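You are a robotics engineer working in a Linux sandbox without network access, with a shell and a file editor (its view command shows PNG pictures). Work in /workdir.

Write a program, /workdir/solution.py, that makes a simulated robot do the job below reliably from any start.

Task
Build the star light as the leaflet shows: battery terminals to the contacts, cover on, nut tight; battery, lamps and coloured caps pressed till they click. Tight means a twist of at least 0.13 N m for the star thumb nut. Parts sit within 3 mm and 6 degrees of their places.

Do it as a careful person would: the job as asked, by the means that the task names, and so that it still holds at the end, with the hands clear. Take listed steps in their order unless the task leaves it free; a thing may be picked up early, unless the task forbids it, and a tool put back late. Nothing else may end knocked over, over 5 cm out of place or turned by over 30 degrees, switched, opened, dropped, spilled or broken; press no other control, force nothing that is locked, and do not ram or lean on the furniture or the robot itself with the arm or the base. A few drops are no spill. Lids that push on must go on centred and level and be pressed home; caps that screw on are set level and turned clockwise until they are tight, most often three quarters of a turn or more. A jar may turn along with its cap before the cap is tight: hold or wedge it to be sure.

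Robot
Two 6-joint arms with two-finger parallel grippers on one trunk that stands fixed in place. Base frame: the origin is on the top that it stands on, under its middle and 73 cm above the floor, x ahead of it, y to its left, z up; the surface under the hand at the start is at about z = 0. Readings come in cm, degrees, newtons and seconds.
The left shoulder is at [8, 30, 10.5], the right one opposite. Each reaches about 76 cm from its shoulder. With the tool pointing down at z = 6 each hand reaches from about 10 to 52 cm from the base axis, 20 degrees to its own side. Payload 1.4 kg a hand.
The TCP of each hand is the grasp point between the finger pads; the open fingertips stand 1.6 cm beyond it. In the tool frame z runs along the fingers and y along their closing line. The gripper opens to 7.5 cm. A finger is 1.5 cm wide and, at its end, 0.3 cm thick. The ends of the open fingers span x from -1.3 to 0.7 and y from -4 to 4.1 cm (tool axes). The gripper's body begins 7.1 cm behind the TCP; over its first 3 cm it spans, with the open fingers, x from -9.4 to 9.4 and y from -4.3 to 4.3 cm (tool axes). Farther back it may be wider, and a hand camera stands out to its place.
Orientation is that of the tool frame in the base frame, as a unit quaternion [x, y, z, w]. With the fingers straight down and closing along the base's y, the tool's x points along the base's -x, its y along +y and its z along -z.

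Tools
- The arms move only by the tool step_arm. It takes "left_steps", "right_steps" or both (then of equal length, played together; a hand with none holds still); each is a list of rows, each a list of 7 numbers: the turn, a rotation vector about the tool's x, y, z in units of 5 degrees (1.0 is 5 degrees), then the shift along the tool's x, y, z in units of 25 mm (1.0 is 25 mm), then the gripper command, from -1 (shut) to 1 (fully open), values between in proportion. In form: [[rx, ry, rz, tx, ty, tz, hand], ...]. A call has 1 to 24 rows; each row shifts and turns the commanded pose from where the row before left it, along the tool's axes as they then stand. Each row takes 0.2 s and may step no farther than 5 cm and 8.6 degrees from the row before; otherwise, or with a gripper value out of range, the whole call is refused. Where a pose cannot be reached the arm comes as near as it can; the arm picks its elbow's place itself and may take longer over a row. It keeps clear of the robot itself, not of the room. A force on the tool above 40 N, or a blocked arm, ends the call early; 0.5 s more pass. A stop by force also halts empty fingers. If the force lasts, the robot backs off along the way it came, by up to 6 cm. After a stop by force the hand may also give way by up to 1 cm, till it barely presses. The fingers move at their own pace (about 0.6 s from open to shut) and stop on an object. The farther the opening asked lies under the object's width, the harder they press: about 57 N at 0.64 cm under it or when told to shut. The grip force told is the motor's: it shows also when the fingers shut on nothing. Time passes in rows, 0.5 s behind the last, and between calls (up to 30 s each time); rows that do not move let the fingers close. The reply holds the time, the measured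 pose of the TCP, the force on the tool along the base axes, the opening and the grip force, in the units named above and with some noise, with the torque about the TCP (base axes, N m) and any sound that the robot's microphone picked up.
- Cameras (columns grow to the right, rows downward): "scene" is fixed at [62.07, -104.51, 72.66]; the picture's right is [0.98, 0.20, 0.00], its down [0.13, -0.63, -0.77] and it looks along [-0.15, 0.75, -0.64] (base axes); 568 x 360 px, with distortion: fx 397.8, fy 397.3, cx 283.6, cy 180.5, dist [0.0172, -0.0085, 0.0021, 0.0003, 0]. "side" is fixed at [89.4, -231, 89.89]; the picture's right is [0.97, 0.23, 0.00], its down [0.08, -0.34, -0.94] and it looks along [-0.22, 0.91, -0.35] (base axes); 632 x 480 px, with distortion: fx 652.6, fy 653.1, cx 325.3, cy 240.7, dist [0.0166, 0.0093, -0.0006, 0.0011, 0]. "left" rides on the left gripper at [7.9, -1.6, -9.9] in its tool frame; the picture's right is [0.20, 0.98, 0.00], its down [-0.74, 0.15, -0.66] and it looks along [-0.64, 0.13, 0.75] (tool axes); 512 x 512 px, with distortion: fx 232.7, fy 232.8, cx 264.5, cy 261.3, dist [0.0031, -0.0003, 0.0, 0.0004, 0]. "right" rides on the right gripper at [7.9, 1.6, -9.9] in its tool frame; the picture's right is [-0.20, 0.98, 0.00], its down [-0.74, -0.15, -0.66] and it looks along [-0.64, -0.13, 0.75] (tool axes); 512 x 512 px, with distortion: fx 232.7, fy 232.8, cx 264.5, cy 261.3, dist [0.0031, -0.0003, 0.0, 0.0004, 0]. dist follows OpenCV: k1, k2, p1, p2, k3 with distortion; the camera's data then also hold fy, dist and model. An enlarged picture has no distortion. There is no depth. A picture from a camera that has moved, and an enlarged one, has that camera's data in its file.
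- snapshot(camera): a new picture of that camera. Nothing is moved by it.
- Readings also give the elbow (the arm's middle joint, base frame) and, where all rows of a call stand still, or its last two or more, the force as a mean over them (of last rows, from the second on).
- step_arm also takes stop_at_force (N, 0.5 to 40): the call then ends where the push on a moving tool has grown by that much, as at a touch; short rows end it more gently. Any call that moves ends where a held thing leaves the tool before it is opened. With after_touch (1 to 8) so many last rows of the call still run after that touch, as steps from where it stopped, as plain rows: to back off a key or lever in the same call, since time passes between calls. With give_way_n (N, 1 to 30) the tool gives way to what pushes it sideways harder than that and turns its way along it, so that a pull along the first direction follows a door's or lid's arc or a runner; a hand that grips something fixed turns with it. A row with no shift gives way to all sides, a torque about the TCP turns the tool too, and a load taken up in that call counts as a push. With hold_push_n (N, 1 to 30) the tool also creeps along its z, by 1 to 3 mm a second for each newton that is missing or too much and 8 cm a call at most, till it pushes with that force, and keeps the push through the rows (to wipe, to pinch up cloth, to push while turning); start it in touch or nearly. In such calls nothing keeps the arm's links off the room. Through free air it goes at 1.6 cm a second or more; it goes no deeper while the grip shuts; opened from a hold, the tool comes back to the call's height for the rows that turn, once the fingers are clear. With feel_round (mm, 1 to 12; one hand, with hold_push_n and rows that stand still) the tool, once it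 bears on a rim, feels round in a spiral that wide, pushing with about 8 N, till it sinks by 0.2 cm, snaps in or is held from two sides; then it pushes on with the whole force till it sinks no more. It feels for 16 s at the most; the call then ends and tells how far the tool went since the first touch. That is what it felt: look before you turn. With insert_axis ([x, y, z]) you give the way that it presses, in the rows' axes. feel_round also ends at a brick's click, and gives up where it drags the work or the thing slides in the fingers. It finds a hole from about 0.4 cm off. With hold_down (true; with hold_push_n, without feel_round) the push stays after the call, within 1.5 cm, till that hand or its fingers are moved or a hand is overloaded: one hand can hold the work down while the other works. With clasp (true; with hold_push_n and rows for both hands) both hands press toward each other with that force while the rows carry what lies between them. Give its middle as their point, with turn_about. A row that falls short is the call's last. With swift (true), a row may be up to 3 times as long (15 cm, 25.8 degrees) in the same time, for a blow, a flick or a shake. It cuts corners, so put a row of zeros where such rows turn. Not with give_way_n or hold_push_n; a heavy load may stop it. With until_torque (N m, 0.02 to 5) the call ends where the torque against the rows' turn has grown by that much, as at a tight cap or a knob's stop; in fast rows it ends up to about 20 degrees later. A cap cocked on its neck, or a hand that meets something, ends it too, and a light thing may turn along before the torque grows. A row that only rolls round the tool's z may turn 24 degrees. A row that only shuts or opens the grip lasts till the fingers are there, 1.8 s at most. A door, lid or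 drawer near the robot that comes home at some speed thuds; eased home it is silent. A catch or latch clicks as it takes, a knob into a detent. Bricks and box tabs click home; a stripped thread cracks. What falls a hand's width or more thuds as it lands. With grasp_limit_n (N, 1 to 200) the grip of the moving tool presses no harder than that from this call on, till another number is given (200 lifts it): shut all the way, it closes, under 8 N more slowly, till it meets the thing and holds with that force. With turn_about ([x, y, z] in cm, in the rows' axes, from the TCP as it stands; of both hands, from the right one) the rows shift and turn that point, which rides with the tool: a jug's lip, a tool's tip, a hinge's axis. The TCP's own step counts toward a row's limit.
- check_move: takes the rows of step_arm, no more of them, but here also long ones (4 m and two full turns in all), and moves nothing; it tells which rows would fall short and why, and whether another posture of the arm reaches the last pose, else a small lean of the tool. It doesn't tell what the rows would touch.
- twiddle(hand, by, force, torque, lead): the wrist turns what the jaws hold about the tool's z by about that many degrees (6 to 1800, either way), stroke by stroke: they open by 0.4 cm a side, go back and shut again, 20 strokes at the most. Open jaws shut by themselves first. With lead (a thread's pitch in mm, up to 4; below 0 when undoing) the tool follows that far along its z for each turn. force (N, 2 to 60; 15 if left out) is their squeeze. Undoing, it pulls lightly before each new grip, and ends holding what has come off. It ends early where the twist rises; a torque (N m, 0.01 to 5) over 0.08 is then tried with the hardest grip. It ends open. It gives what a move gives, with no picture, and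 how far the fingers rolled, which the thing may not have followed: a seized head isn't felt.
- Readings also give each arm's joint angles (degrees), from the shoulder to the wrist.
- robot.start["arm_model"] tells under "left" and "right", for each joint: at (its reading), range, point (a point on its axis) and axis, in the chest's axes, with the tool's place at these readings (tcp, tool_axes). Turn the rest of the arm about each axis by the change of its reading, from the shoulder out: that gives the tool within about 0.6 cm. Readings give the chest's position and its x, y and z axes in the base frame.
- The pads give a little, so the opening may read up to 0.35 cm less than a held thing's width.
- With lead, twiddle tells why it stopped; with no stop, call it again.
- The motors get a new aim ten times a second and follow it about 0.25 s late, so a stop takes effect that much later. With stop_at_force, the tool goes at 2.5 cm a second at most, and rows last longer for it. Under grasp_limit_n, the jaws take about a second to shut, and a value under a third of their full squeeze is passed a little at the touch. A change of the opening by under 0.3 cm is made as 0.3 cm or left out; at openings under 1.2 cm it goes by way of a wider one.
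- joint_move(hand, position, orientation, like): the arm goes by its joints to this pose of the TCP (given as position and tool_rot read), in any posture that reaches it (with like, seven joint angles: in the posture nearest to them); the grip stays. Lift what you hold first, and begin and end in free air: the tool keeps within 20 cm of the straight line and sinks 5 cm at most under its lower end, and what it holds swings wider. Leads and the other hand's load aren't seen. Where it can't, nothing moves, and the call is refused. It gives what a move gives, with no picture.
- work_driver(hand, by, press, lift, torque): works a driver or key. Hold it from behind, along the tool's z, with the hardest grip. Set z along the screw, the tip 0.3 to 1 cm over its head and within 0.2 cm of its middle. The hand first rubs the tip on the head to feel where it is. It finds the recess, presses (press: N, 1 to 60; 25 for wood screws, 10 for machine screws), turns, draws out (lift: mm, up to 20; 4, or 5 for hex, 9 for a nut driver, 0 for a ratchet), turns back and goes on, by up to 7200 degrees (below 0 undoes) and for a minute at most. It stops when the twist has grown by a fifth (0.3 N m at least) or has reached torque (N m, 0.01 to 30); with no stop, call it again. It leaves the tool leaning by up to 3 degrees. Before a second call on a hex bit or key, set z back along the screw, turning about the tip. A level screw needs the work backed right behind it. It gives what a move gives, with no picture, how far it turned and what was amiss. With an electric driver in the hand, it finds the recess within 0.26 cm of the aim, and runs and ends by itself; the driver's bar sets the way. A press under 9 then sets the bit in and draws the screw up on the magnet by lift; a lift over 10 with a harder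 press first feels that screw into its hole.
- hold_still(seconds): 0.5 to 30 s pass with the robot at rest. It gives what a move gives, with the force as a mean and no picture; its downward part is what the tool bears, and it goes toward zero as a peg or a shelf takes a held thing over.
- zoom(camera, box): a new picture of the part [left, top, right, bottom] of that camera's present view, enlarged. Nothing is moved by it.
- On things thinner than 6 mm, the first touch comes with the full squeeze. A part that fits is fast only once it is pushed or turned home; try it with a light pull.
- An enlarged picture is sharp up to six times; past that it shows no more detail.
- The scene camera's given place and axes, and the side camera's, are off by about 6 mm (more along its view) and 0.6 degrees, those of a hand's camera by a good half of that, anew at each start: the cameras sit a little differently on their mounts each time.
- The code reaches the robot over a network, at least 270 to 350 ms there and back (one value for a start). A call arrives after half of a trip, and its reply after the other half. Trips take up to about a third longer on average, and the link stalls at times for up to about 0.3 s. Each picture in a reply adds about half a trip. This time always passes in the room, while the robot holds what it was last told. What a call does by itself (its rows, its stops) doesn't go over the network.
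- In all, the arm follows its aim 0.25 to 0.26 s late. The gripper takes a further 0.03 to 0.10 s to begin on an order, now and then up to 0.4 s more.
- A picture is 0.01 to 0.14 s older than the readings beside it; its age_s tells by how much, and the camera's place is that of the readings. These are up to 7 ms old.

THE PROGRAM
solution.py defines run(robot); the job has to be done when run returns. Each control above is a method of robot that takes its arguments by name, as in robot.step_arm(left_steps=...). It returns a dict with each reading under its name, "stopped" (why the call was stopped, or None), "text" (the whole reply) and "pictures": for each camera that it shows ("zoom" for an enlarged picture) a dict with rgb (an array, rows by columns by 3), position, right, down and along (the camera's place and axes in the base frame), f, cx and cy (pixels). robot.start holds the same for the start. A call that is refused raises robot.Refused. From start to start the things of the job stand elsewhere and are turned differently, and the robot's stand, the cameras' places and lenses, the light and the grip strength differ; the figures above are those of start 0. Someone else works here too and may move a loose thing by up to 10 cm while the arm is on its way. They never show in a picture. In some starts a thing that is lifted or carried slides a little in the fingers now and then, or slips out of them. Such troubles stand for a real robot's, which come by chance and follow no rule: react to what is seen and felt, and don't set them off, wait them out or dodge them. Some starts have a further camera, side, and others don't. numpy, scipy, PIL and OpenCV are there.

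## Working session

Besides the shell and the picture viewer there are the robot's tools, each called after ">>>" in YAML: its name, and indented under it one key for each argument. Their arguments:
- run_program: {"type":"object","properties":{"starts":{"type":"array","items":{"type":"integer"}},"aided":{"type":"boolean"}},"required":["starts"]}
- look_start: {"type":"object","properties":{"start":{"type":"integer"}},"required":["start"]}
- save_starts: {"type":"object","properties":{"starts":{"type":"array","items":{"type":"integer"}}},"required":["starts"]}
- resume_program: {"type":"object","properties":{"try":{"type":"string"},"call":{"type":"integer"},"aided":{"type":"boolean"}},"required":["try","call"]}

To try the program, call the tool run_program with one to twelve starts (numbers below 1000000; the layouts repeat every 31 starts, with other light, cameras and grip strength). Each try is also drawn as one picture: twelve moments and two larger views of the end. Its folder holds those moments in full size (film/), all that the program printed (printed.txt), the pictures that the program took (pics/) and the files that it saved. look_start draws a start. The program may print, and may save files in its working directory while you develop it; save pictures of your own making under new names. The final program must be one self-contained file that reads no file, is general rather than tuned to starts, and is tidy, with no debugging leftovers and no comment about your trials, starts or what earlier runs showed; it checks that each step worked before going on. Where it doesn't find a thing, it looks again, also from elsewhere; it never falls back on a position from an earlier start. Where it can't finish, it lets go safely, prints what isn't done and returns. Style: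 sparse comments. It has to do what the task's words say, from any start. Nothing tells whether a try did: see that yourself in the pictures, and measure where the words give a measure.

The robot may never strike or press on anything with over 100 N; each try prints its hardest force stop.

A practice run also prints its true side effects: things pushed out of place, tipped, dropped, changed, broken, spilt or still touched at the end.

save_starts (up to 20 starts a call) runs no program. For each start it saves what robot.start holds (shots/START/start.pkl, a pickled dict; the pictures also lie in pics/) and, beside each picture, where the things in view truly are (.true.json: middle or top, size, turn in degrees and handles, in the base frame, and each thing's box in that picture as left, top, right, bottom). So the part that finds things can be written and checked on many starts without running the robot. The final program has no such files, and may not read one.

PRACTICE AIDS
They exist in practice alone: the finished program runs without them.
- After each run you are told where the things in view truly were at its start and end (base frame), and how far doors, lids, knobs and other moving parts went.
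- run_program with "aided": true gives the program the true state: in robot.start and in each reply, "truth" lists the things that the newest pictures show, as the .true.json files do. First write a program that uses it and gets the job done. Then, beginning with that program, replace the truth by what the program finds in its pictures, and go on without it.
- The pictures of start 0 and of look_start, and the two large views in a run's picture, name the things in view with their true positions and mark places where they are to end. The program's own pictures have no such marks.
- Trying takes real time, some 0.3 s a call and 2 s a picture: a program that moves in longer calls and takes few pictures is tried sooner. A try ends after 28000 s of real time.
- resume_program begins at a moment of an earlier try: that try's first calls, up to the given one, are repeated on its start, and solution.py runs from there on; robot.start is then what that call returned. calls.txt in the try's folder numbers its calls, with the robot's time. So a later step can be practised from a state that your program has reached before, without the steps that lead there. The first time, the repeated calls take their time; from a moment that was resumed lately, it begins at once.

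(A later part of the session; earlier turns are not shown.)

```bash
cd /workdir; ./L 054_start502 | grep -v "lower\|  dip \|CHECKP\|fingers" | grep -n "TROUBLE\|STOP.*40\|force" | head -20 | cut -c1-220; ./L 054_start502 | grep -v "lower\|CHECKP\|fingers" | awk '/bring pink/{f=1} f' | head -120 | cut -c1-200
```

```text
54:[145 304s] STOP step_arm stopped in row 1 (right hand): the force on the tool changed by as much as was asked; the commanded pose now lies on the row's line, as far along as the tool got
103:[286 596s] STOP step_arm stopped in row 1 (right hand): the force on the tool changed by as much as was asked; the commanded pose now lies on the row's line, as far along as the tool got
117:[313 638s] STOP step_arm stopped in row 1 (right hand): the force on the tool changed by as much as was asked; the commanded pose now lies on the row's line, as far along as the tool got
277:[612 1189s] TROUBLE the pink cap did not go in
291:[631 1246s] TROUBLE the pink cap did not go in
304:[649 1302s] TROUBLE the pink cap did not go in
352:[758 1495s] STOP step_arm stopped in row 6 (right hand): the force on the tool passed its limit at 40 N (the readings are from after the stop); the commanded pose is now the measured one
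[592 1125s] bring pink cap [1.65 3.65] [ 0.64 -0. -0.77]
[596 1134s] in hand pink cap 0.56 0.37 [-0.08 0.01 0.07 -0.02 0.02 -0.01] at [-0.03 0.01 0.46]
[596 1134s] or 0.78 0.71 [ 0.04 -0.26 0.4 16.5 6.14 7.83]
[596 1134s] over 0.28
[596 1134s] bring pink cap [9.21 5.27] [ 0.57 -0.17 -0.81]
[600 1139s] in hand pink cap 0.78 0.64 [-0. 0.01 -0. -0.05 -0.01 -0.01] at [-0.2 -0.14 0.8 ]
[600 1139s] over 0.32
[602 1139s] sight 0.79 624 [ 0.11 0.16 0.05 -0.37 -0.32 0.32]
[606 1146s] dip [-0.04 0.51 -0. ] 0.41
[607 1149s] dip [0.1 0.17 0. ] 0.39
[608 1151s] dip [-0. 0.01 0. ] 0.41
[609 1153s] dipped [0.32 0.02 1.54] 1.68 [-1.6 -1.7 5.2]
[610 1155s] sunk [ 0.38 -0. 1.54] 1.69 [-0.3 1.6 5.8]
[611 1172s] felt [0.4 0.07 1.39] 1.54 [ 0.6 -4.7 5.3]
[612 1189s] felt [ 0.45 -0.05 1.27] 1.54 [-2.6 -3.1 10.2]
[612 1189s] TROUBLE the pink cap did not go in
[614 1192s] bring pink cap [ inf 6.21] [ 0.57 -0.16 -0.81]
[617 1195s] in hand pink cap 0.79 0.66 [-0.02 0.01 -0.02 -0.18 -0.1 0.07] at [-0.2 -0.13 0.78]
[617 1195s] over 0.32
[619 1195s] sight 0.78 629 [ 0.22 0.09 0.14 -0.37 -0.39 0.07]
[623 1201s] dip [-0.01 0.52 -0. ] 0.17
[624 1204s] dip [0.14 0.37 0. ] 0.18
[625 1205s] dip [0.14 0. 0. ] 0.24
[626 1207s] dip [ 0.08 -0.01 0. ] 0.21
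[627 1208s] dip [-0. 0.02 0. ] 0.21
[628 1210s] dipped [ 0.16 -0.03 1.4 ] 1.55 [0.2 1.8 5.6]
[629 1212s] sunk [ 0.22 -0.06 1.38] 1.55 [0.4 2.5 6.5]
[630 1229s] felt [0.24 0. 1.25] 1.43 [-0.2 -4.2 6.4]
[631 1246s] felt [ 0.06 -0.1 1.13] 1.45 [-0.7 2.2 11.9]
[631 1246s] TROUBLE the pink cap did not go in
[633 1249s] bring pink cap [ inf 5.16] [ 0.57 -0.16 -0.81]
[636 1252s] in hand pink cap 0.78 0.65 [-0. -0. -0.04 -0.02 -0.21 -0. ] at [-0.18 -0.13 0.74]
[636 1252s] over 0.31
[638 1252s] sight 0.77 633 [ 0.2 0.08 0.12 -0.42 -0.36 0.02]
[642 1258s] dip [-0.09 0.44 -0. ] 0.25
[643 1260s] dip [0. 0.32 0. ] 0.18
[644 1262s] dip [0.14 0.28 0. ] 0.15
[645 1264s] dip [ 0.04 0.01 -0. ] 0.2
[646 1266s] dipped [ 0.16 -0.12 1.37] 1.54 [0.3 0.2 6.1]
[647 1268s] sunk [ 0.2 -0.15 1.35] 1.5 [0.9 1.4 5.6]
[648 1285s] felt [ 0.32 -0.08 1.29] 1.44 [ 0.4 -3.5 5.7]
[649 1302s] felt [ 0.06 -0.14 1.12] 1.42 [ 0.1 -1. 10.8]
[649 1302s] TROUBLE the pink cap did not go in
[651 1305s] set down pink cap 3.3 [19. -5. 2.81] [-1. 0. 0.] [-0.02 0.82 -0.57] [-1. -0. -0.]
[656 1317s] CHOOSE red cap [ 5.8 9.16 14.33 8.42 1.43]
[660 1329s] confirm red cap 0.78 0.78 [ 0.04 -0.22 -0.07 0.51 0.07 0.03] [ 42.55 -13.16 1.86] [-1. -0. 0.]
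[660 1329s] plan red cap 6.5 open 4.83 width 3.83 True tool z [ 0.72 -0.29 -0.63] y [0.5 0.85 0.17] [-0.02 0.24 0.09 0.43 -0.27 0.36]
[669 1342s] at grip [-0.03 -0.06 0.1 ] [-0.25 -0.16 0.29] [-7.4 2.4 0.5]
[670 1344s] closed 3.72 3.83 15.2 [-0.01 -0.03 0.12]
[671 1346s] bring red cap [2. 4.11] [ 0.63 -0.12 -0.77]
[676 1356s] in hand red cap 0.83 0.78 [ 0.18 0.03 -0.06 0.07 0.12 0.01] at [0.21 0.03 1.31]
[676 1356s] over 0.34
[678 1356s] sight 0.67 414 [ 0.12 0.1 0.08 -0.03 -0.36 0.1 ]
[682 1363s] dip [-0.02 -0.05 -0. ] 0.43
[683 1364s] dip [-0.04 -0.02 -0. ] 0.39
[684 1366s] sink 0.8 [-0.04 -0.06 0.9 ] 0.9 [-3.9 -4.9 -0.9]
[685 1368s] sink 0.5 [ 0.03 -0.06 0.13] 0.13 [ 4.3 4.1 -0.3]
[686 1368s] dipped [0. 0.06 0.25] 0.25 [-2.1 -3. -1.3]
[687 1370s] sunk [ 0.15 -0.02 -0.15] -0.02 [-6.5 -2.1 4.8]
[693 1379s] sight 0.87 386 [ 0.01 0.15 -0.09 -0.2 0.03 0.13]
[693 1379s] sits red cap 0.81 0.71 [-0.02 0.01 0.17 -1.83 0.86 -0.48]
[698 1387s] press 10 [-0.17 8.47 8.41] [ 4.3 1.2 11.8] 0.0
[699 1389s] SOUND heard snap
[699 1389s] press 17 [-0.19 8.54 8.21] [ 2.4 -0.4 17.2] 0.0
[700 1390s] pressed [-0.11 -0.14 -0.09]
[705 1394s] sight 0.88 364 [-0.09 0.14 -0.16 -0.41 0.11 0.19]
[705 1394s] sits red cap 0.8 0.69 [ 0.04 0.09 -0.04 1.05 -0.58 0.42]
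[705 1394s] CHOOSE blue cap [ 8.97 14.27 8.33 1.77]
[709 1405s] confirm blue cap 0.95 0.95 [ 0.06 0.17 0.19 -0.01 0.12 -0.18] [ 19.66 -12.85 2.84] [-0.74 0.68 -0.01]
[709 1405s] plan blue cap 7.9 open 5.43 width 3.83 False tool z [-0.01 0. -1. ] y [0.22 0.97 0. ] [-0.18 0.18 -0.12 0. -0.13 -0.15]
[716 1420s] at grip [-0.47 -0.16 -0.31] [ 0.11 0.38 -0.06] [ 7.3 -2.3 0.4]
[717 1422s] closed 3.84 3.83 16.0 [-0.33 -0.19 -0.29]
[718 1424s] set down blue cap 3.8 [-22. -10. 2.81] [-1. 0. 0.] [ 0. -0.04 -1. ] [-0.77 0.64 0. ]
[723 1435s] CHOOSE blue cap [ 9.73 14.86 4.37 2.37]
[728 1447s] confirm blue cap 0.74 0.72 [ 0.04 0.01 0.19 -0.6 0.01 -0.01] [-21.81 -9.99 2.78] [-1. -0. -0.]
[728 1447s] plan blue cap 3.2 open 5.43 width 3.83 True tool z [-0.64 -0.01 -0.77] y [ 0.01 -1. 0. ] [ 0.16 -0.02 -0.14 -0.31 0.06 -0.38]
[732 1455s] at grip [ 0.03 -0.06 -0. ] [-0.03 -0.06 0.19] [-0.3 0.3 1.1]
[733 1458s] closed 3.84 3.83 15.7 [ 0.08 0.13 -0.15]
[734 1459s] bring blue cap [1. 3.82] [ 0.76 -0.12 -0.64]
[738 1466s] in hand blue cap 0.67 0.52 [0.05 0.01 0.05 0.15 0.53 0.05] at [-0.22 0.01 1.17]
[738 1466s] over 0.29
[740 1466s] sight 0.8 524 [ 0.03 0.09 0.05 -0.32 -0.21 0.44]
[744 1472s] dip [0.03 0.02 0. ] 0.26
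[745 1474s] sink 0.8 [ 0.08 -0.01 1.05] 1.12 [-1.3 0.1 2.8]
[746 1475s] dipped [ 0.26 -0. 0.95] 1.04 [-0.9 6.1 3.4]
[747 1477s] sunk [0.31 0.07 0.75] 0.92 [-1.3 2.2 6.1]
[748 1480s] STOP step_arm stopped in row 3 (right hand): it sank and bears again, or is held from two sides; the commanded pose is now the measured one
[748 1480s] felt [0.32 0.1 0.11] 0.14 [-2.6 4.5 1. ]
[754 1488s] sight 0.79 772 [ 0.15 0.12 -0.04 -0.08 -0.33 -0.09]
[754 1488s] sits blue cap 0.71 0.55 [-0.01 0.01 0.16 -0.9 1.17 -0.41]
[758 1495s] STOP step_arm stopped in row 6 (right hand): the force on the tool passed its limit at 40 N (the readings are from after the stop); the commanded pose is now the measured one
[758 1495s] SOUND heard snap
[759 1497s] pressed [-0.03 -0.13 -0.08]
[764 1500s] sight 0.76 827 [ 0.1 0.03 -0.06 -0.14 -0.25 0.01]
[764 1500s] sits blue cap 0.72 0.56 [ 0.02 -0.01 0.08 -0.55 0.85 -0.04]
[764 1500s] CHOOSE green cap [ 9.19 14.29 1.71]
[768 1509s] confirm green cap 0.65 0.59 [ 0.19 -0.23 -0.34 0.36 0.06 -0.02] [29.76 10.91 2.59] [-1. 0. 0.]
[768 1509s] plan green cap 9.4 open 5.43 width 3.83 False tool z [ 0.76 0.13 -0.64] y [-0.16 0.99 0. ] [-0.24 0.25 -0.31 0.25 -0.34 0.21]
[774 1520s] at grip [-0.05 -0.18 -0.18] [ 0.55 0.3 -0.16] [5.9 0.7 1. ]
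[775 1523s] closed 3.84 3.83 15.9 [0.07 0.13 0.3 ]
[776 1524s] set down green cap 3.5 [-22. -10. 3.16] [0. 0. 1.] [ 0.59 -0.22 -0.77] [0. 0. 1.]
[782 1539s] CHOOSE green cap [ 0.69 15.64 2.45]
[786 1545s] confirm green cap 0.77 0.77 [-0.22 -0.06 0.02 -0.16 -0.15 0.09] [-22.22 -10.06 3.18] [ 0. -0. 1.]
[786 1545s] plan green cap 0.7 open 5.43 width 3.83 True tool z [ 0.21 -0.18 -0.96] y [-0.64 -0.77 0. ] [-0.12 0.2 -0.08 -0.19 0.71 -0.07]
[790 1555s] at grip [ 0.02 0.04 -0.02] [-0. -0.36 0.15] [ 0.4 -0.7 1.6]
[791 1557s] closed 3.69 3.83 15.8 [-0.02 0.14 -0.2 ]
[792 1558s] bring green cap [1.6 3.39] [-0.12 0.22 -0.97]
[797 1570s] in hand green cap 0.61 0.43 [-0.06 0.02 -0.02 -0.02 0.02 0.03] at [0.09 0.02 0.38]
[797 1570s] over 0.25
[799 1570s] sight 0.62 565 [-0.14 0.09 -0.1 -0.21 -0.02 0.33]
[803 1576s] dip [ 0.02 0.04 -0. ] 0.43
[804 1578s] sink 0.8 [0.14 0.04 0.9 ] 0.93 [0.1 0.1 1.1]
[805 1579s] sink 0.5 [0.03 0.03 0.21] 0.24 [ 5.3 -0.4 1.4]
[806 1580s] dipped [0.03 0.07 0.17] 0.27 [ 6.8 -1.4 3.6]
[807 1583s] sunk [-0.05 0.21 0.05] 0.25 [ 1.2 -2.8 7.6]
[813 1588s] sight 0.79 578 [-0.09 0.05 -0.22 -0.45 0.09 0.05]
[813 1588s] sits green cap 0.62 0.42 [ 0.05 -0.07 0.13 -1.99 0.01 0.12]
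[816 1594s] press 10 [8.26 3. 8.37] [-6.6 -1. 6.9] 0.0
[817 1596s] press 17 [8.22 3.12 8.21] [-5. -2.4 16.4] 0.0
[818 1598s] SOUND heard snap
```

```bash
cd /workdir && cat src/k_fit.py
```

```text
# ------------------------------------------------------------ fitting parts

# The nut is turned in strokes from this roll of the wrist. The torque read includes the wrist's own friction.
FIRST_ROLL, STROKE, TIGHT = -100, 205, 0.28
# Where the battery is set on, from its place; a little to the rear its terminals clear the contact block.
PECKS = (0.13, 0), (0.13, 0.13), (0.13, -0.13), (0.28, 0), (0, 0), (0.13, 0)


def unwound(q):
    return np.abs(q[:, 5] - FIRST_ROLL) / 10


class Fitter(Handler):
    """Brings parts to their places on the star and makes them fast."""

    def move_star(self, T):
        T = pose(rot(Z, heading(T[:3, 0])), (*T[:2, 3], 0))
        for part in self.parts:
            if part.place is not None:
                part.put(T @ inv(self.star.T) @ part.body.T)
        self.star = STAR.at(T)
        self.lay_ground()

    def sight(self, place):
        """Where a place lies as seen from here, and a close picture of it. The star may have slid on its board."""
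        arm, whole = self.arm, self.arm.snapshot()
        load = [self.held.kind.shape.at(arm.T @ self.held.in_hand)] if self.held else []
        others = self.scenery()[1:] + load
        fit = Fit(self.star, [whole], others, [0.4, 0.4, 0.1, 0.3, 0.3, 1.5], reaches=(12, 6, 4), step=4)
        if fit.support < 0.5:
            fit = Fit(self.star, [whole], others, [2, 2, 0.1, 0.3, 0.3, 10], reaches=(60, 40, 24, 12, 6, 4), step=4)
        if fit.support < 0.45:
            raise Trouble("the star was not seen")
        self.move_star(fit.T)
        point = apply(self.star.T, place[:3, 3])
        close = arm.zoom(point, 11)
        fit = Fit(STAR.at(fit.T), [whole, close.crop(point, 12, 35)], self.scenery()[1:] + load,
                  [0.15, 0.15, 0.1, 0.4, 0.4, 0.4], pose(p=point), (5, 4, 3), step=4)
        log('sight', round(fit.support, 2), fit.count, untwist(fit.T)); dump(close, 'sight', [STAR.at(fit.T)], self.scenery()[1:] + load)  #DBG
        return fit.T @ place, close

    def awkwardness(self, place, space):
        """How hard a socket is to reach with a lamp that was taken up lying, and so is held slantwise."""
        slantwise = self.final_grips(LAMP) & (np.abs(LAMP.grips[:, 2, 0] - 0.7) < 0.1)
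        return np.minimum(self.grips_at(LAMP, self.goal(place), space, slantwise).cost[slantwise], 12).mean()

    def choose_place(self):
        """The free place for the held part and the way to hold it there; a lamp held upright takes a hard one."""
        kind, space, options = self.held.kind, self.space(), []
        for place, slack in itertools.product(self.free_places(kind), (0, 0.3) if kind.is_round else (0,)):
            grip = self.holding_at(shift(z=slack) @ self.goal(place), space, unwound if kind is NUT else None)
            cost = grip.cost + 10 * slack - (0.6 * self.awkwardness(place, space) if kind is LAMP else 0)
            options.append((cost, place, grip._replace(T=shift(z=-slack) @ inv(SHORT) @ grip.T)))
        log('bring', kind.name, np.array([o[0] for o in options]), min(options, key=lambda o: o[0])[2].T[:3, 2])  #DBG
        return min(options, key=lambda option: option[0])[1:]

    def bring(self):
        """Holds the part above a free place; returns that, the tool's pose with the part seated, and the opening."""
        arm, part = self.arm, self.held
        kind = part.kind
        for _ in range(4):
            place, grip = self.choose_place()
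            if not np.isfinite(grip.cost):
                return None
            T, before = grip.T, part.in_hand
            if norm(untwist(inv(self.above(T, kind.hover)) @ arm.T) / (1.5, 1.5, 1.5, 12, 12, 12)) > 1:
                self.travel(self.above(T, kind.hover + 0.8))
            arm.aim(self.above(T, kind.hover), before[:3, 3])
            self.look_in_hand()
            if norm((part.in_hand - before)[:3, 3]) < 0.5 and angle_between(before[:3, 2], part.in_hand[:3, 2]) < 6:
                break
        P = inv(self.star.T @ place) @ T @ before
        P = self.sight(place)[0] @ P
        if kind.is_round:
            held = T[:3, :3] @ part.in_hand[:3, :3]
            P = pose(swing(held[:, 2], P[:3, 2]) @ held, P[:3, 3])
        return place, P @ inv(part.in_hand), grip.opening

    def clicked(self):
        return self.arm.heard.rfind("snap") > self.arm.heard.rfind("pop")

    def plunge(self, T, tip):
        """Takes the held part straight down from just over its place, till it bears on something."""
        arm, entry = self.arm, self.held.kind.entry
        if not arm.dip(shift(z=entry) @ T, tip, 0.5, stop_at_force=8):
            height = entry - 0.5
            while height > 0.3 and arm.height_over(T, tip) < height + 0.4:
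                log('  sink', round(height, 1), arm.miss(T, tip), round(arm.height_over(T, tip), 2), arm.reading('ft_force'))  #DBG
                height -= 0.35
                if arm.aim(shift(z=height) @ T, tip, stop_at_force=8):
                    break
        log('  dipped', arm.miss(T, tip), round(arm.height_over(T, tip), 2), arm.reading('ft_force'))  #DBG
        if arm.height_over(T, tip) < entry + 0.9:
            arm.push(5)
        log('  sunk', arm.miss(T, tip), round(arm.height_over(T, tip), 2), arm.reading('ft_force'))  #DBG

    def peck(self, T, tip):
        """Sets the battery on, at one spot after the other, till it sinks into its bay, and presses it."""
        arm = self.arm
        for n, spot in enumerate(PECKS, 1):
            arm.aim(shift(*spot, BATTERY.entry + 0.45) @ T, tip)
            self.plunge(shift(*spot) @ T, tip)
            self.check_grip()
            if arm.height_over(T, tip) < (BATTERY.inside if n < len(PECKS) else BATTERY.entry):
                self.press((10, 17, 24))
            log('  pecked', spot, arm.miss(T, tip), round(arm.height_over(T, tip), 2))  #DBG
            if self.clicked() or arm.height_over(T, tip) < 0.1:
                return True
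        return False

    def sink(self, T):
        """Lowers the held part into its place; on a rim it feels its way in."""
        arm, kind = self.arm, self.held.kind
        tip, arm.heard = apply(self.held.in_hand, kind.tip), ""
        if not self.lower(T, tip, np.linspace(kind.hover, kind.entry + 0.4, int(kind.hover - kind.entry) + 2)[1:], 9):
            return False
        if kind is BATTERY:
            return self.peck(T, tip)
        self.plunge(T, tip)
        for width in (3.5,) if kind is LAMP else (2.5, 4):
            if not kind.inside < arm.height_over(T, tip) < kind.entry + 0.9 or self.clicked() or arm.width < EMPTY:
                break
            if not arm.push(8, 3, feel_round=width) and kind is LAMP:
                return self.clicked()
            log('  felt', arm.miss(T, tip), round(arm.height_over(T, tip), 2), arm.reading('ft_force'))  #DBG
        self.check_grip()
        return arm.height_over(T, tip) < kind.inside + 0.15 or self.clicked()

    def press(self, forces=(10, 17, 24, 30, 30)):
        """Presses ever harder till the part clicks."""
        for force in forces:
            if self.clicked() or self.arm.push(force):
                break
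            log('  press', force, self.arm.T[:3, 3], self.arm.reading('ft_force'), self.arm.width)  #DBG
        self.arm.push(2, 3)
        return self.clicked()

    def check_seat(self, part):
        """Looks whether a part is in its place; returns that place as seen from here."""
        goal, view = self.sight(part.place)
        kind, others = part.kind, self.scenery(part)
        views = [view.crop(goal[:3, 3], 2 * kind.radius + 4, 45 / kind.radius ** 0.7)]
        fit = rated(Fit(kind.shape.at(goal), views, others, [0.2, 0.2, 0.2, 3, 3, 3], reaches=(16, 8, 4, 3), step=4),
                    kind, views, others)
        off = untwist(inv(goal) @ fit.T)
        log('sits', kind.name, round(fit.merit, 2), round(fit.support, 2), off); dump(view, 'sits', [kind.shape.at(fit.T)], others)  #DBG
        if fit.merit < 0.25 or norm(off[:2]) > 0.4 or norm(off[3:5]) > 10:
            part.place = None
            self.confirm(part)
            raise Trouble(f"the {kind.name} does not sit right")
        return goal

    def leave(self, part, opening, home):
        """Lets go of a part in its place and checks it."""
        self.let_go(opening)
        self.check_seat(part)
        if not (home or self.clicked()):
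            raise Trouble(f"the {part.kind.name} is not home")
        part.fitted = True

    def fit(self):
        """Puts the held part in its place; tells whether that could be tried in this grip."""
        part = self.held
        part.tries += 1
        if part.tries > (1 if part.kind is LAMP else 3) or not (brought := self.bring()):
            return False
        kind, (place, T, opening) = part.kind, brought
        if not self.sink(T):
            raise Trouble(f"the {kind.name} did not go in")
        part.place = place
        part.put(self.star.T @ place)
        if kind is NUT:
            self.leave(part, 4, self.tighten(part))
        elif kind in (BATTERY, COVER) or self.clicked():
            self.leave(part, opening, kind is not BATTERY)
        elif kind is LAMP and T[2, 2] < -0.94:
            self.leave(part, opening, self.press())
        else:
            self.let_go(opening)
        return True

    def make_fast(self, part):
        """Finishes a part that stands loose in its place."""
        if part.kind is NUT:
            self.take_hold(part, NUT.squeeze, unwound)
            self.leave(part, 4, self.tighten(part))
        elif part.kind is LAMP and part.failures % 3 != 1:
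            opening, space = self.take_hold(part, 35), self.space()
            hardest = max((self.awkwardness(place, space) for place in self.free_places(LAMP)), default=0)
            if not self.clicked() and hardest > self.awkwardness(part.place, space) + 3:
                part.place = part.body = None
                self.lift(4)
            else:
                self.leave(part, opening, self.press())
        else:
            self.press_with_tips(part)

    def take_hold(self, part, squeeze, dislike=None):
        """Grips from above a part that stands in its place; returns the opening that there is room for."""
        arm, kind, P = self.arm, part.kind, self.star.T @ part.place
        upright = self.final_grips(kind) & (kind.grips[:, 2, 2] < -0.95)
        choice = self.grips_at(kind, P, self.space(part), upright, dislike)
        grip = choice.best(kind.grip_costs - 10 * choice.T[:, 2, 2] ** 2 - 3 * choice.T[:, 2, 3])[1]
        if not np.isfinite(grip.cost):
            raise Trouble(f"no grip on the {kind.name}")
        arm.opening = grip.opening
        self.travel(self.above(grip.T, 4))
        seen = shift(z=0.2) @ self.check_seat(part)
        self.grasp(part, grip._replace(T=part.body.T @ inv(P) @ grip.T), seen @ inv(part.body.T), squeeze)
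        return grip.opening

    def press_with_tips(self, part):
        arm, kind = self.arm, part.kind
        leans = np.array([np.eye(3)] + [rot(axis, angle) for axis in (X, Y) for angle in (12, -12)])
        turns = (rot(Z, np.arange(0, 10 if kind.is_round else 360, 10))[:, None] @ leans).reshape(-1, 3, 3)
        touches = pose(turns @ rot(X, 180), kind.shape.points[:, 2].max() * Z) @ pose(p=-TIPS)
        choice = Choice(arm, self.space(part), kind.tools(self.goal(part.place), touches), np.zeros(len(touches)))
        touch = choice.best(-30 * choice.T[:, 2, 2] ** 2)[1]
        if not np.isfinite(touch.cost):
            raise Trouble(f"no way to press the {kind.name}")
        T, arm.opening = inv(self.goal(part.place)) @ touch.T, 0
        self.travel(self.above(touch.T, 2.5))
        T = self.check_seat(part) @ T
        self.lower(T, TIPS, (1.3, 0.5))
        home = self.press()
        log('  pressed', arm.miss(T, TIPS))  #DBG
        if not home and part.failures % 3 == 2:
            part.place = None
            raise Trouble(f"the {kind.name} did not click")
        self.leave(part, 0, home)

    def stroke(self, T, axis):
        """Turns the gripped nut clockwise; the push keeps the star from turning along. Tells if it is tight."""
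        arm, angles = self.arm, np.linspace(0, STROKE, 42)
        arm.push(6, 4)
        T = shift(z=arm.miss(T, PADS)[2]) @ T
        path = arm.joints(pose(p=axis) @ pose(rot(Z, -angles)) @ pose(p=-axis) @ T, True)
        stopped = arm.follow(path[1:], until_torque=0.18, hold_push_n=6)
        log('  stroke', arm.miss(T, PADS), arm.reading('torque'), arm.width, arm.q[5])  #DBG
        for _ in range(8 if stopped and arm.width > EMPTY else 0):
            arm.send([(0, 0, 0, 0, 0, 3)] + [(0,) * 6] * 2, hold_push_n=6)
            log('  twist', arm.reading('torque'), arm.width, arm.q[5])  #DBG
            if arm.reading("torque")[2] > TIGHT:
                return True
        return False

    def tighten(self, nut):
        arm = self.arm
        R = self.holding_at(self.goal(nut.place), self.space(), unwound).T[:3, :3]
        R = rot(Z, heading(R[:, 0])) @ rot(X, 180)
        for _ in range(20):
            T = arm.T
            if self.stroke(T, apply(T, nut.in_hand[:3, 3])):
                return True
            arm.set_opening(4)
            self.held, nut.in_hand = None, shift(*nut.in_hand[:2, 3], 1.25)
            T = pose(R, nut.body.p) @ inv(nut.in_hand)
            T[2, 3] = nut.place[2, 3] + 1.25
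            angles = np.linspace((heading(R[:, 0]) - heading(arm.T[:3, 0])) % 360, 0, 42)
            arm.follow(arm.joints(pose(p=nut.body.p) @ pose(rot(Z, -angles)) @ pose(p=-nut.body.p) @ T, True))
            T = pose(R, self.sight(nut.place)[0][:3, 3]) @ inv(nut.in_hand)
            arm.aim(T, PADS)
            log('  regrip', arm.miss(T, PADS))  #DBG
            arm.set_opening(0, grasp_limit_n=NUT.squeeze)
            if arm.width < 1.8:
                raise Trouble("the nut was not gripped")
            self.held = nut
        return False
```

```bash
cd /workdir && ./L 054_start511 | grep -v "lower\|CHECKP\|fingers" | grep -B22 -A22 "TROUBLE the lamp is not home" | head -120 | cut -c1-190
```

```text
[461 889s] bring lamp [ inf 5.05 2.02 4.13 2.49 4.59] [ 0.72 -0.25 -0.65]
[465 898s] in hand lamp 0.47 0.58 [-0. 0. 0.02 -0.16 0.13 -0.01] at [-0.1 0. 1.15]
[467 898s] sight 0.84 690 [ 0.26 0.3 -0.08 -0.14 -0.41 1.06]
[470 903s] dip [ 0.01 -0.05 -0. ] 0.34
[471 904s] dip [-0.02 -0.01 0. ] 0.29
[472 906s] sink 0.6 [ 0.06 -0.08 0.8 ] 0.9 [-1.6 -0.3 3.8]
[473 908s] STOP step_arm stopped in row 1 (right hand): the force on the tool changed by as much as was asked; the commanded pose now lies on the row's line, as far along as the tool got
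[473 908s] dipped [0.2 0. 0.87] 0.87 [-2.7 -2.1 0. ]
[474 910s] sunk [ 0.31 -0.02 0.8 ] 0.99 [-3.2 5.4 6.9]
[475 915s] STOP step_arm stopped in row 3 (right hand): it sank and bears again, or is held from two sides; the commanded pose is now the measured one
[475 915s] felt [ 0.25 -0.07 0.19] 0.26 [-1.2 -0.2 2.6]
[481 924s] sight 0.79 937 [ 0.4 0.19 -0.09 0.05 -0.3 0.89]
[481 924s] sits lamp 0.74 0.77 [ 0. -0.01 0.21 -0.25 0.35 0.08]
[485 930s] at grip [ 0.02 -0. -0.04] [-0.03 -0.16 0.21] [-1.1 0.1 1.9]
[486 932s] closed 1.4 1.57 30.8 [-0.1 0.15 -0.13]
[487 934s] press 10 [-4.81 -6.97 5.33] [ 0.9 0.3 10.3] 1.4
[488 937s] press 17 [-4.81 -7. 5.21] [ 0.6 -0.1 17.5] 1.4
[489 939s] press 24 [-4.86 -7.12 4.85] [ 2.3 0.1 23.4] 1.4
[490 941s] press 30 [-4.9 -7.27 4.51] [ 1.9 1. 28.9] 1.4
[491 943s] press 30 [-4.91 -7.27 4.48] [ 3.7 0.7 30.9] 1.4
[497 950s] sight 0.72 955 [ 0.37 0.11 -0.1 0.01 -0.31 0.96]
[497 950s] sits lamp 0.73 0.82 [-0.02 -0.04 0.21 -0.5 0.16 0.39]
[497 950s] TROUBLE the lamp is not home
[503 957s] sight 0.77 939 [ 0.35 0.16 -0.13 0.13 -0.06 0.96]
[503 957s] sits lamp 0.73 0.78 [-0.02 -0.02 0.17 -0.53 0.17 -0.52]
[506 963s] press 10 [-4.74 -7.15 7.13] [-1. 0.3 8.9] 0.0
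[507 966s] SOUND heard snap
[507 966s] press 17 [-4.76 -7.11 6.97] [ 0.5 0.6 15.5] 0.0
[508 967s] pressed [-0.01 0. -0.04]
[513 971s] sight 0.75 948 [ 0.27 0.13 -0.08 0.1 -0.02 1.22]
[513 971s] sits lamp 0.74 0.77 [-0.02 0.01 0.09 -0.18 0.14 -0.49]
[513 971s] CHOOSE lamp [15.82 18.96]
[517 979s] confirm lamp 0.65 0.66 [ 0.01 0.04 -0.03 2.62 -1.38 -0.04] [-30.2 15.96 1.52] [-0.97 -0.24 -0. ]
[517 979s] plan lamp 16.0 open 2.57 width 1.57 False tool z [ 0.29 0.42 -0.86] y [-0.82 0.57 -0. ] [ 0.1 0.06 -0.02 1.2 -2.46 2.16]
[521 990s] at grip [-0.03 0.07 0.1 ] [ 0.09 0.19 -0.07] [1.1 0.5 0.9]
[522 992s] deep [ 0.09 0.09 -0.49] [ 0.5 2.6 10.1]
[524 996s] deep [ 0.15 0.19 -0.44] [-0.8 1.7 6.7]
[525 997s] closed 1.44 1.57 27.9 [ 0.13 0.2 -0.47]
[526 998s] set down lamp 5.8 [-22. 3. 1.68] [-1. 0. 0.] [-0.46 -0.22 -0.86] [-0.98 -0.17 0. ]
[531 1010s] CHOOSE lamp [ 3.53 19.45]
[536 1022s] confirm lamp 0.73 0.74 [ 0.16 -0.25 0.2 -0.46 0.09 0. ] [-22.28 3.17 1.53] [-1. 0. -0.]
[536 1022s] plan lamp 2.3 open 3.17 width 1.57 True tool z [ 0.66 0.25 -0.71] y [-0.35 0.94 -0. ] [ 0.19 0.26 -0.18 -0.45 -0.13 -0.45]
[540 1030s] at grip [-0.01 0.09 -0.01] [-0.15 -0.23 0.22] [ 0.1 -0.4 2. ]
[541 1032s] closed 1.4 1.57 29.9 [ 0.12 0.19 -0. ]
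[542 1034s] bring lamp [ inf 3.54 inf 3.3 ] [ 0.7 0.01 -0.72]
[546 1042s] in hand lamp 0.47 0.52 [ 0. 0.01 0.02 -0.13 0.15 -0.03] at [0.04 0.01 1.11]
[548 1042s] sight 0.82 760 [ 0.23 0.16 -0.07 -0.1 -0.16 1.26]
[551 1048s] dip [ 0.03 -0.01 -0. ] 0.34
[552 1050s] sink 0.6 [-0.02 -0.04 0.49] 0.52 [-2.2 -4.3 0.8]
[553 1051s] dipped [ 0.1 -0.02 0.32] 0.39 [1.2 5. 2.6]
[554 1053s] sunk [0.15 0.01 0.17] 0.33 [-3.8 -0.9 5.9]
[560 1062s] sight 0.81 560 [ 0.24 0.11 -0.15 -0.1 -0.05 1.08]
[560 1062s] sits lamp 0.73 0.77 [ 0.02 -0.02 0.18 -0.31 -0.08 -0.31]
[565 1069s] at grip [-0.04 0.04 0.07] [-0.79 0.1 -0.68] [0.3 0.3 1.9]
[566 1071s] closed 1.42 1.57 29.2 [-0.06 0.05 -0.04]
[567 1073s] press 10 [-8.15 2.68 5.33] [-2.4 -0.4 9.3] 1.42
[568 1075s] press 17 [-8.13 2.65 5.1 ] [ 1.5 3.6 18.3] 1.42
[569 1077s] press 24 [-8.13 2.48 4.68] [ 0.3 2.6 23.8] 1.4
[570 1079s] press 30 [-8.15 2.38 4.35] [ 1.4 3.5 29.2] 1.4
[571 1081s] press 30 [-8.13 2.37 4.23] [-0.4 3.3 31.3] 1.4
[577 1088s] sight 0.76 559 [ 0.33 -0.02 -0.11 -0.13 -0.11 0.94]
[577 1088s] sits lamp 0.75 0.77 [ 0.03 -0.01 0.18 -0.31 -0.01 -0.08]
[577 1088s] TROUBLE the lamp is not home
[583 1096s] sight 0.85 540 [ 0.23 0.21 -0.1 -0.03 -0.22 1.39]
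[583 1096s] sits lamp 0.79 0.79 [ 0.02 -0.01 0.15 -0.27 -0.09 0.25]
[587 1103s] press 10 [-8.13 2.74 7.06] [-4.9 -2.4 9.6] 0.04
[588 1105s] SOUND heard snap
[588 1105s] press 17 [-8.13 2.69 6.86] [-5.8 0.9 14.7] 0.04
[589 1107s] pressed [ 0.14 0.02 -0.13]
[594 1111s] sight 0.85 543 [ 0.39 0.03 -0.13 -0.09 -0.23 1.04]
[594 1111s] sits lamp 0.74 0.71 [-0. 0. 0.05 -0.17 0.17 -0.24]
[594 1111s] CHOOSE lamp [19.65]
[598 1118s] confirm lamp 0.59 0.63 [ 0.01 -0.01 0.26 0.58 -0.16 0. ] [-19.55 21.91 0.78] [-1. 0. 0.01]
[598 1118s] plan lamp 22.3 open 2.56 width 1.56 False tool z [-0.01 0.36 -0.93] y [ 0.06 -0.93 -0.36] [ 0.16 0.04 -0.23 0.99 0.32 0.5 ]
[603 1130s] at grip [ 0.01 -0.06 0.07] [ 0.19 -0.34 -0.38] [-2.6 -4.6 0.9]
[604 1132s] deep [ 0.04 -0.01 -0.69] [-3.3 -1.7 8. ]
[606 1135s] deep [ 0.04 0.03 -0.66] [-2.1 -0.4 2.8]
[607 1136s] closed 0.0 1.56 24.6 [ 0.08 0.12 -0.69]
[607 1136s] TROUBLE the lamp was not gripped
[612 1144s] survey [ 65.85 33.6 60.29 75.68 109.36 -89.37] ['lamp']
[613 1144s] cand lamp [-26.02 19.79 1.67] lamp 0.59 1
[613 1144s] CHOOSE lamp [15.03]
[617 1151s] confirm lamp 0.62 0.64 [ 0.01 -0.16 0.16 0.09 -0.15 -0. ] [-26.13 19.91 0.77] [-1. 0. 0.01]
[617 1151s] plan lamp 14.2 open 3.17 width 1.57 False tool z [-0.02 0.17 -0.98] y [ 0.17 -0.97 -0.17] [ 0.16 0.16 -0.01 -0. 0.43 0.32]
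[621 1160s] at grip [ 0.01 -0.01 0.04] [ 0.07 -0.28 0.21] [ 0.7 -0.3 2.7]
```

```bash
cd /workdir && ./L 054_start516 | grep -v "lower\|CHECKP\|fingers" | grep -B22 -A16 "TROUBLE the lamp is not home" | head -60 | cut -c1-190
```

```text
[382 773s] in hand lamp 0.42 0.54 [ 0.02 0.03 0.01 0.02 -0.04 -0.01] at [-0.08 0.03 1.2 ]
[384 773s] sight 0.83 618 [ 0.06 0.09 -0.22 -0.19 -0.04 0.13]
[387 779s] dip [-0.1 0.06 0. ] 0.43
[388 780s] dip [ 0.12 -0.02 -0. ] 0.4
[389 781s] dip [ 0.05 -0.04 0. ] 0.32
[390 783s] dip [-0.04 0.02 -0. ] 0.31
[391 784s] dip [-0.04 0.02 -0. ] 0.31
[392 785s] dip [-0.02 -0.02 -0. ] 0.33
[393 787s] sink 0.6 [0.03 0.08 0.72] 0.72 [-4.7 2.4 -0.2]
[394 788s] dipped [-0.03 -0.03 0.38] 0.41 [0.9 0.5 1.3]
[395 790s] sunk [-0.12 0.12 -0.05] 0.14 [-0.3 -4.1 6.8]
[401 797s] sight 0.79 772 [ 0.07 0.08 -0.22 -0.29 -0.27 0.01]
[401 797s] sits lamp 0.71 0.8 [-0.02 0.02 0.18 0.17 0.02 -0.05]
[405 804s] at grip [0.07 0.05 0.04] [-0.13 0.15 0.11] [4.2 0.7 0.9]
[406 805s] closed 1.43 1.57 31.0 [-0.02 0.06 -0.15]
[407 807s] press 10 [8.38 2.88 5.08] [ 2.1 -0.4 12. ] 1.43
[408 809s] press 17 [8.35 2.87 4.95] [ 1.2 -3.3 17.5] 1.43
[409 811s] press 24 [8.28 2.88 4.69] [-1.8 -4.1 24.2] 1.43
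[410 814s] press 30 [8.15 2.78 4.07] [-2.9 -4.6 27.8] 1.43
[411 816s] press 30 [8.12 2.77 3.87] [-2.4 -5.2 29.8] 1.43
[417 822s] sight 0.77 691 [-0.09 0.13 -0.3 -0.35 -0.14 0.22]
[417 822s] sits lamp 0.69 0.77 [0.01 0.02 0.18 0.15 0.29 0.54]
[417 822s] TROUBLE the lamp is not home
[423 830s] sight 0.79 844 [-0. 0.12 -0.22 -0.24 -0.26 0.27]
[423 830s] sits lamp 0.76 0.81 [ 0.01 0.02 0.2 0.05 -0.01 0.03]
[428 838s] press 10 [8.17 2.9 6.91] [ 2.5 -1.3 11.6] 0.09
[429 840s] press 17 [8.16 2.89 6.75] [-0.2 -3.5 18. ] 0.09
[430 842s] SOUND heard snap
[430 842s] press 24 [8.12 2.8 6.51] [-2.3 -5.1 22.8] 0.09
[431 843s] pressed [-0.17 -0.04 -0.24]
[436 848s] sight 0.77 810 [-0.08 0.11 -0.29 -0.35 -0.11 0.22]
[436 848s] sits lamp 0.81 0.82 [-0. 0.01 0.05 0.25 0.22 -0.22]
[436 848s] CHOOSE lamp [25.31 10.87 8.74]
[440 862s] confirm lamp 0.66 0.66 [ 0.01 0.11 0.15 -0.31 0.16 0.01] [-25.42 -9.72 1.67] [-1. -0. 0.]
[440 862s] plan lamp 8.1 open 3.17 width 1.57 False tool z [ 0.11 -0.24 -0.96] y [-0.92 -0.4 0. ] [-0.16 0.13 -0.02 0.08 0.52 -0.3 ]
[445 874s] at grip [-0. -0.11 0.11] [-0.07 -0.44 -0.07] [ 0.9 -0.6 0.5]
[446 876s] deep [-0.06 -0.06 -0.38] [ 2.6 3.7 10.2]
[448 880s] deep [-0.11 -0.1 -0.39] [0.2 1.9 9.3]
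[449 881s] closed 1.43 1.57 29.0 [-0.11 -0.13 -0.39]
```

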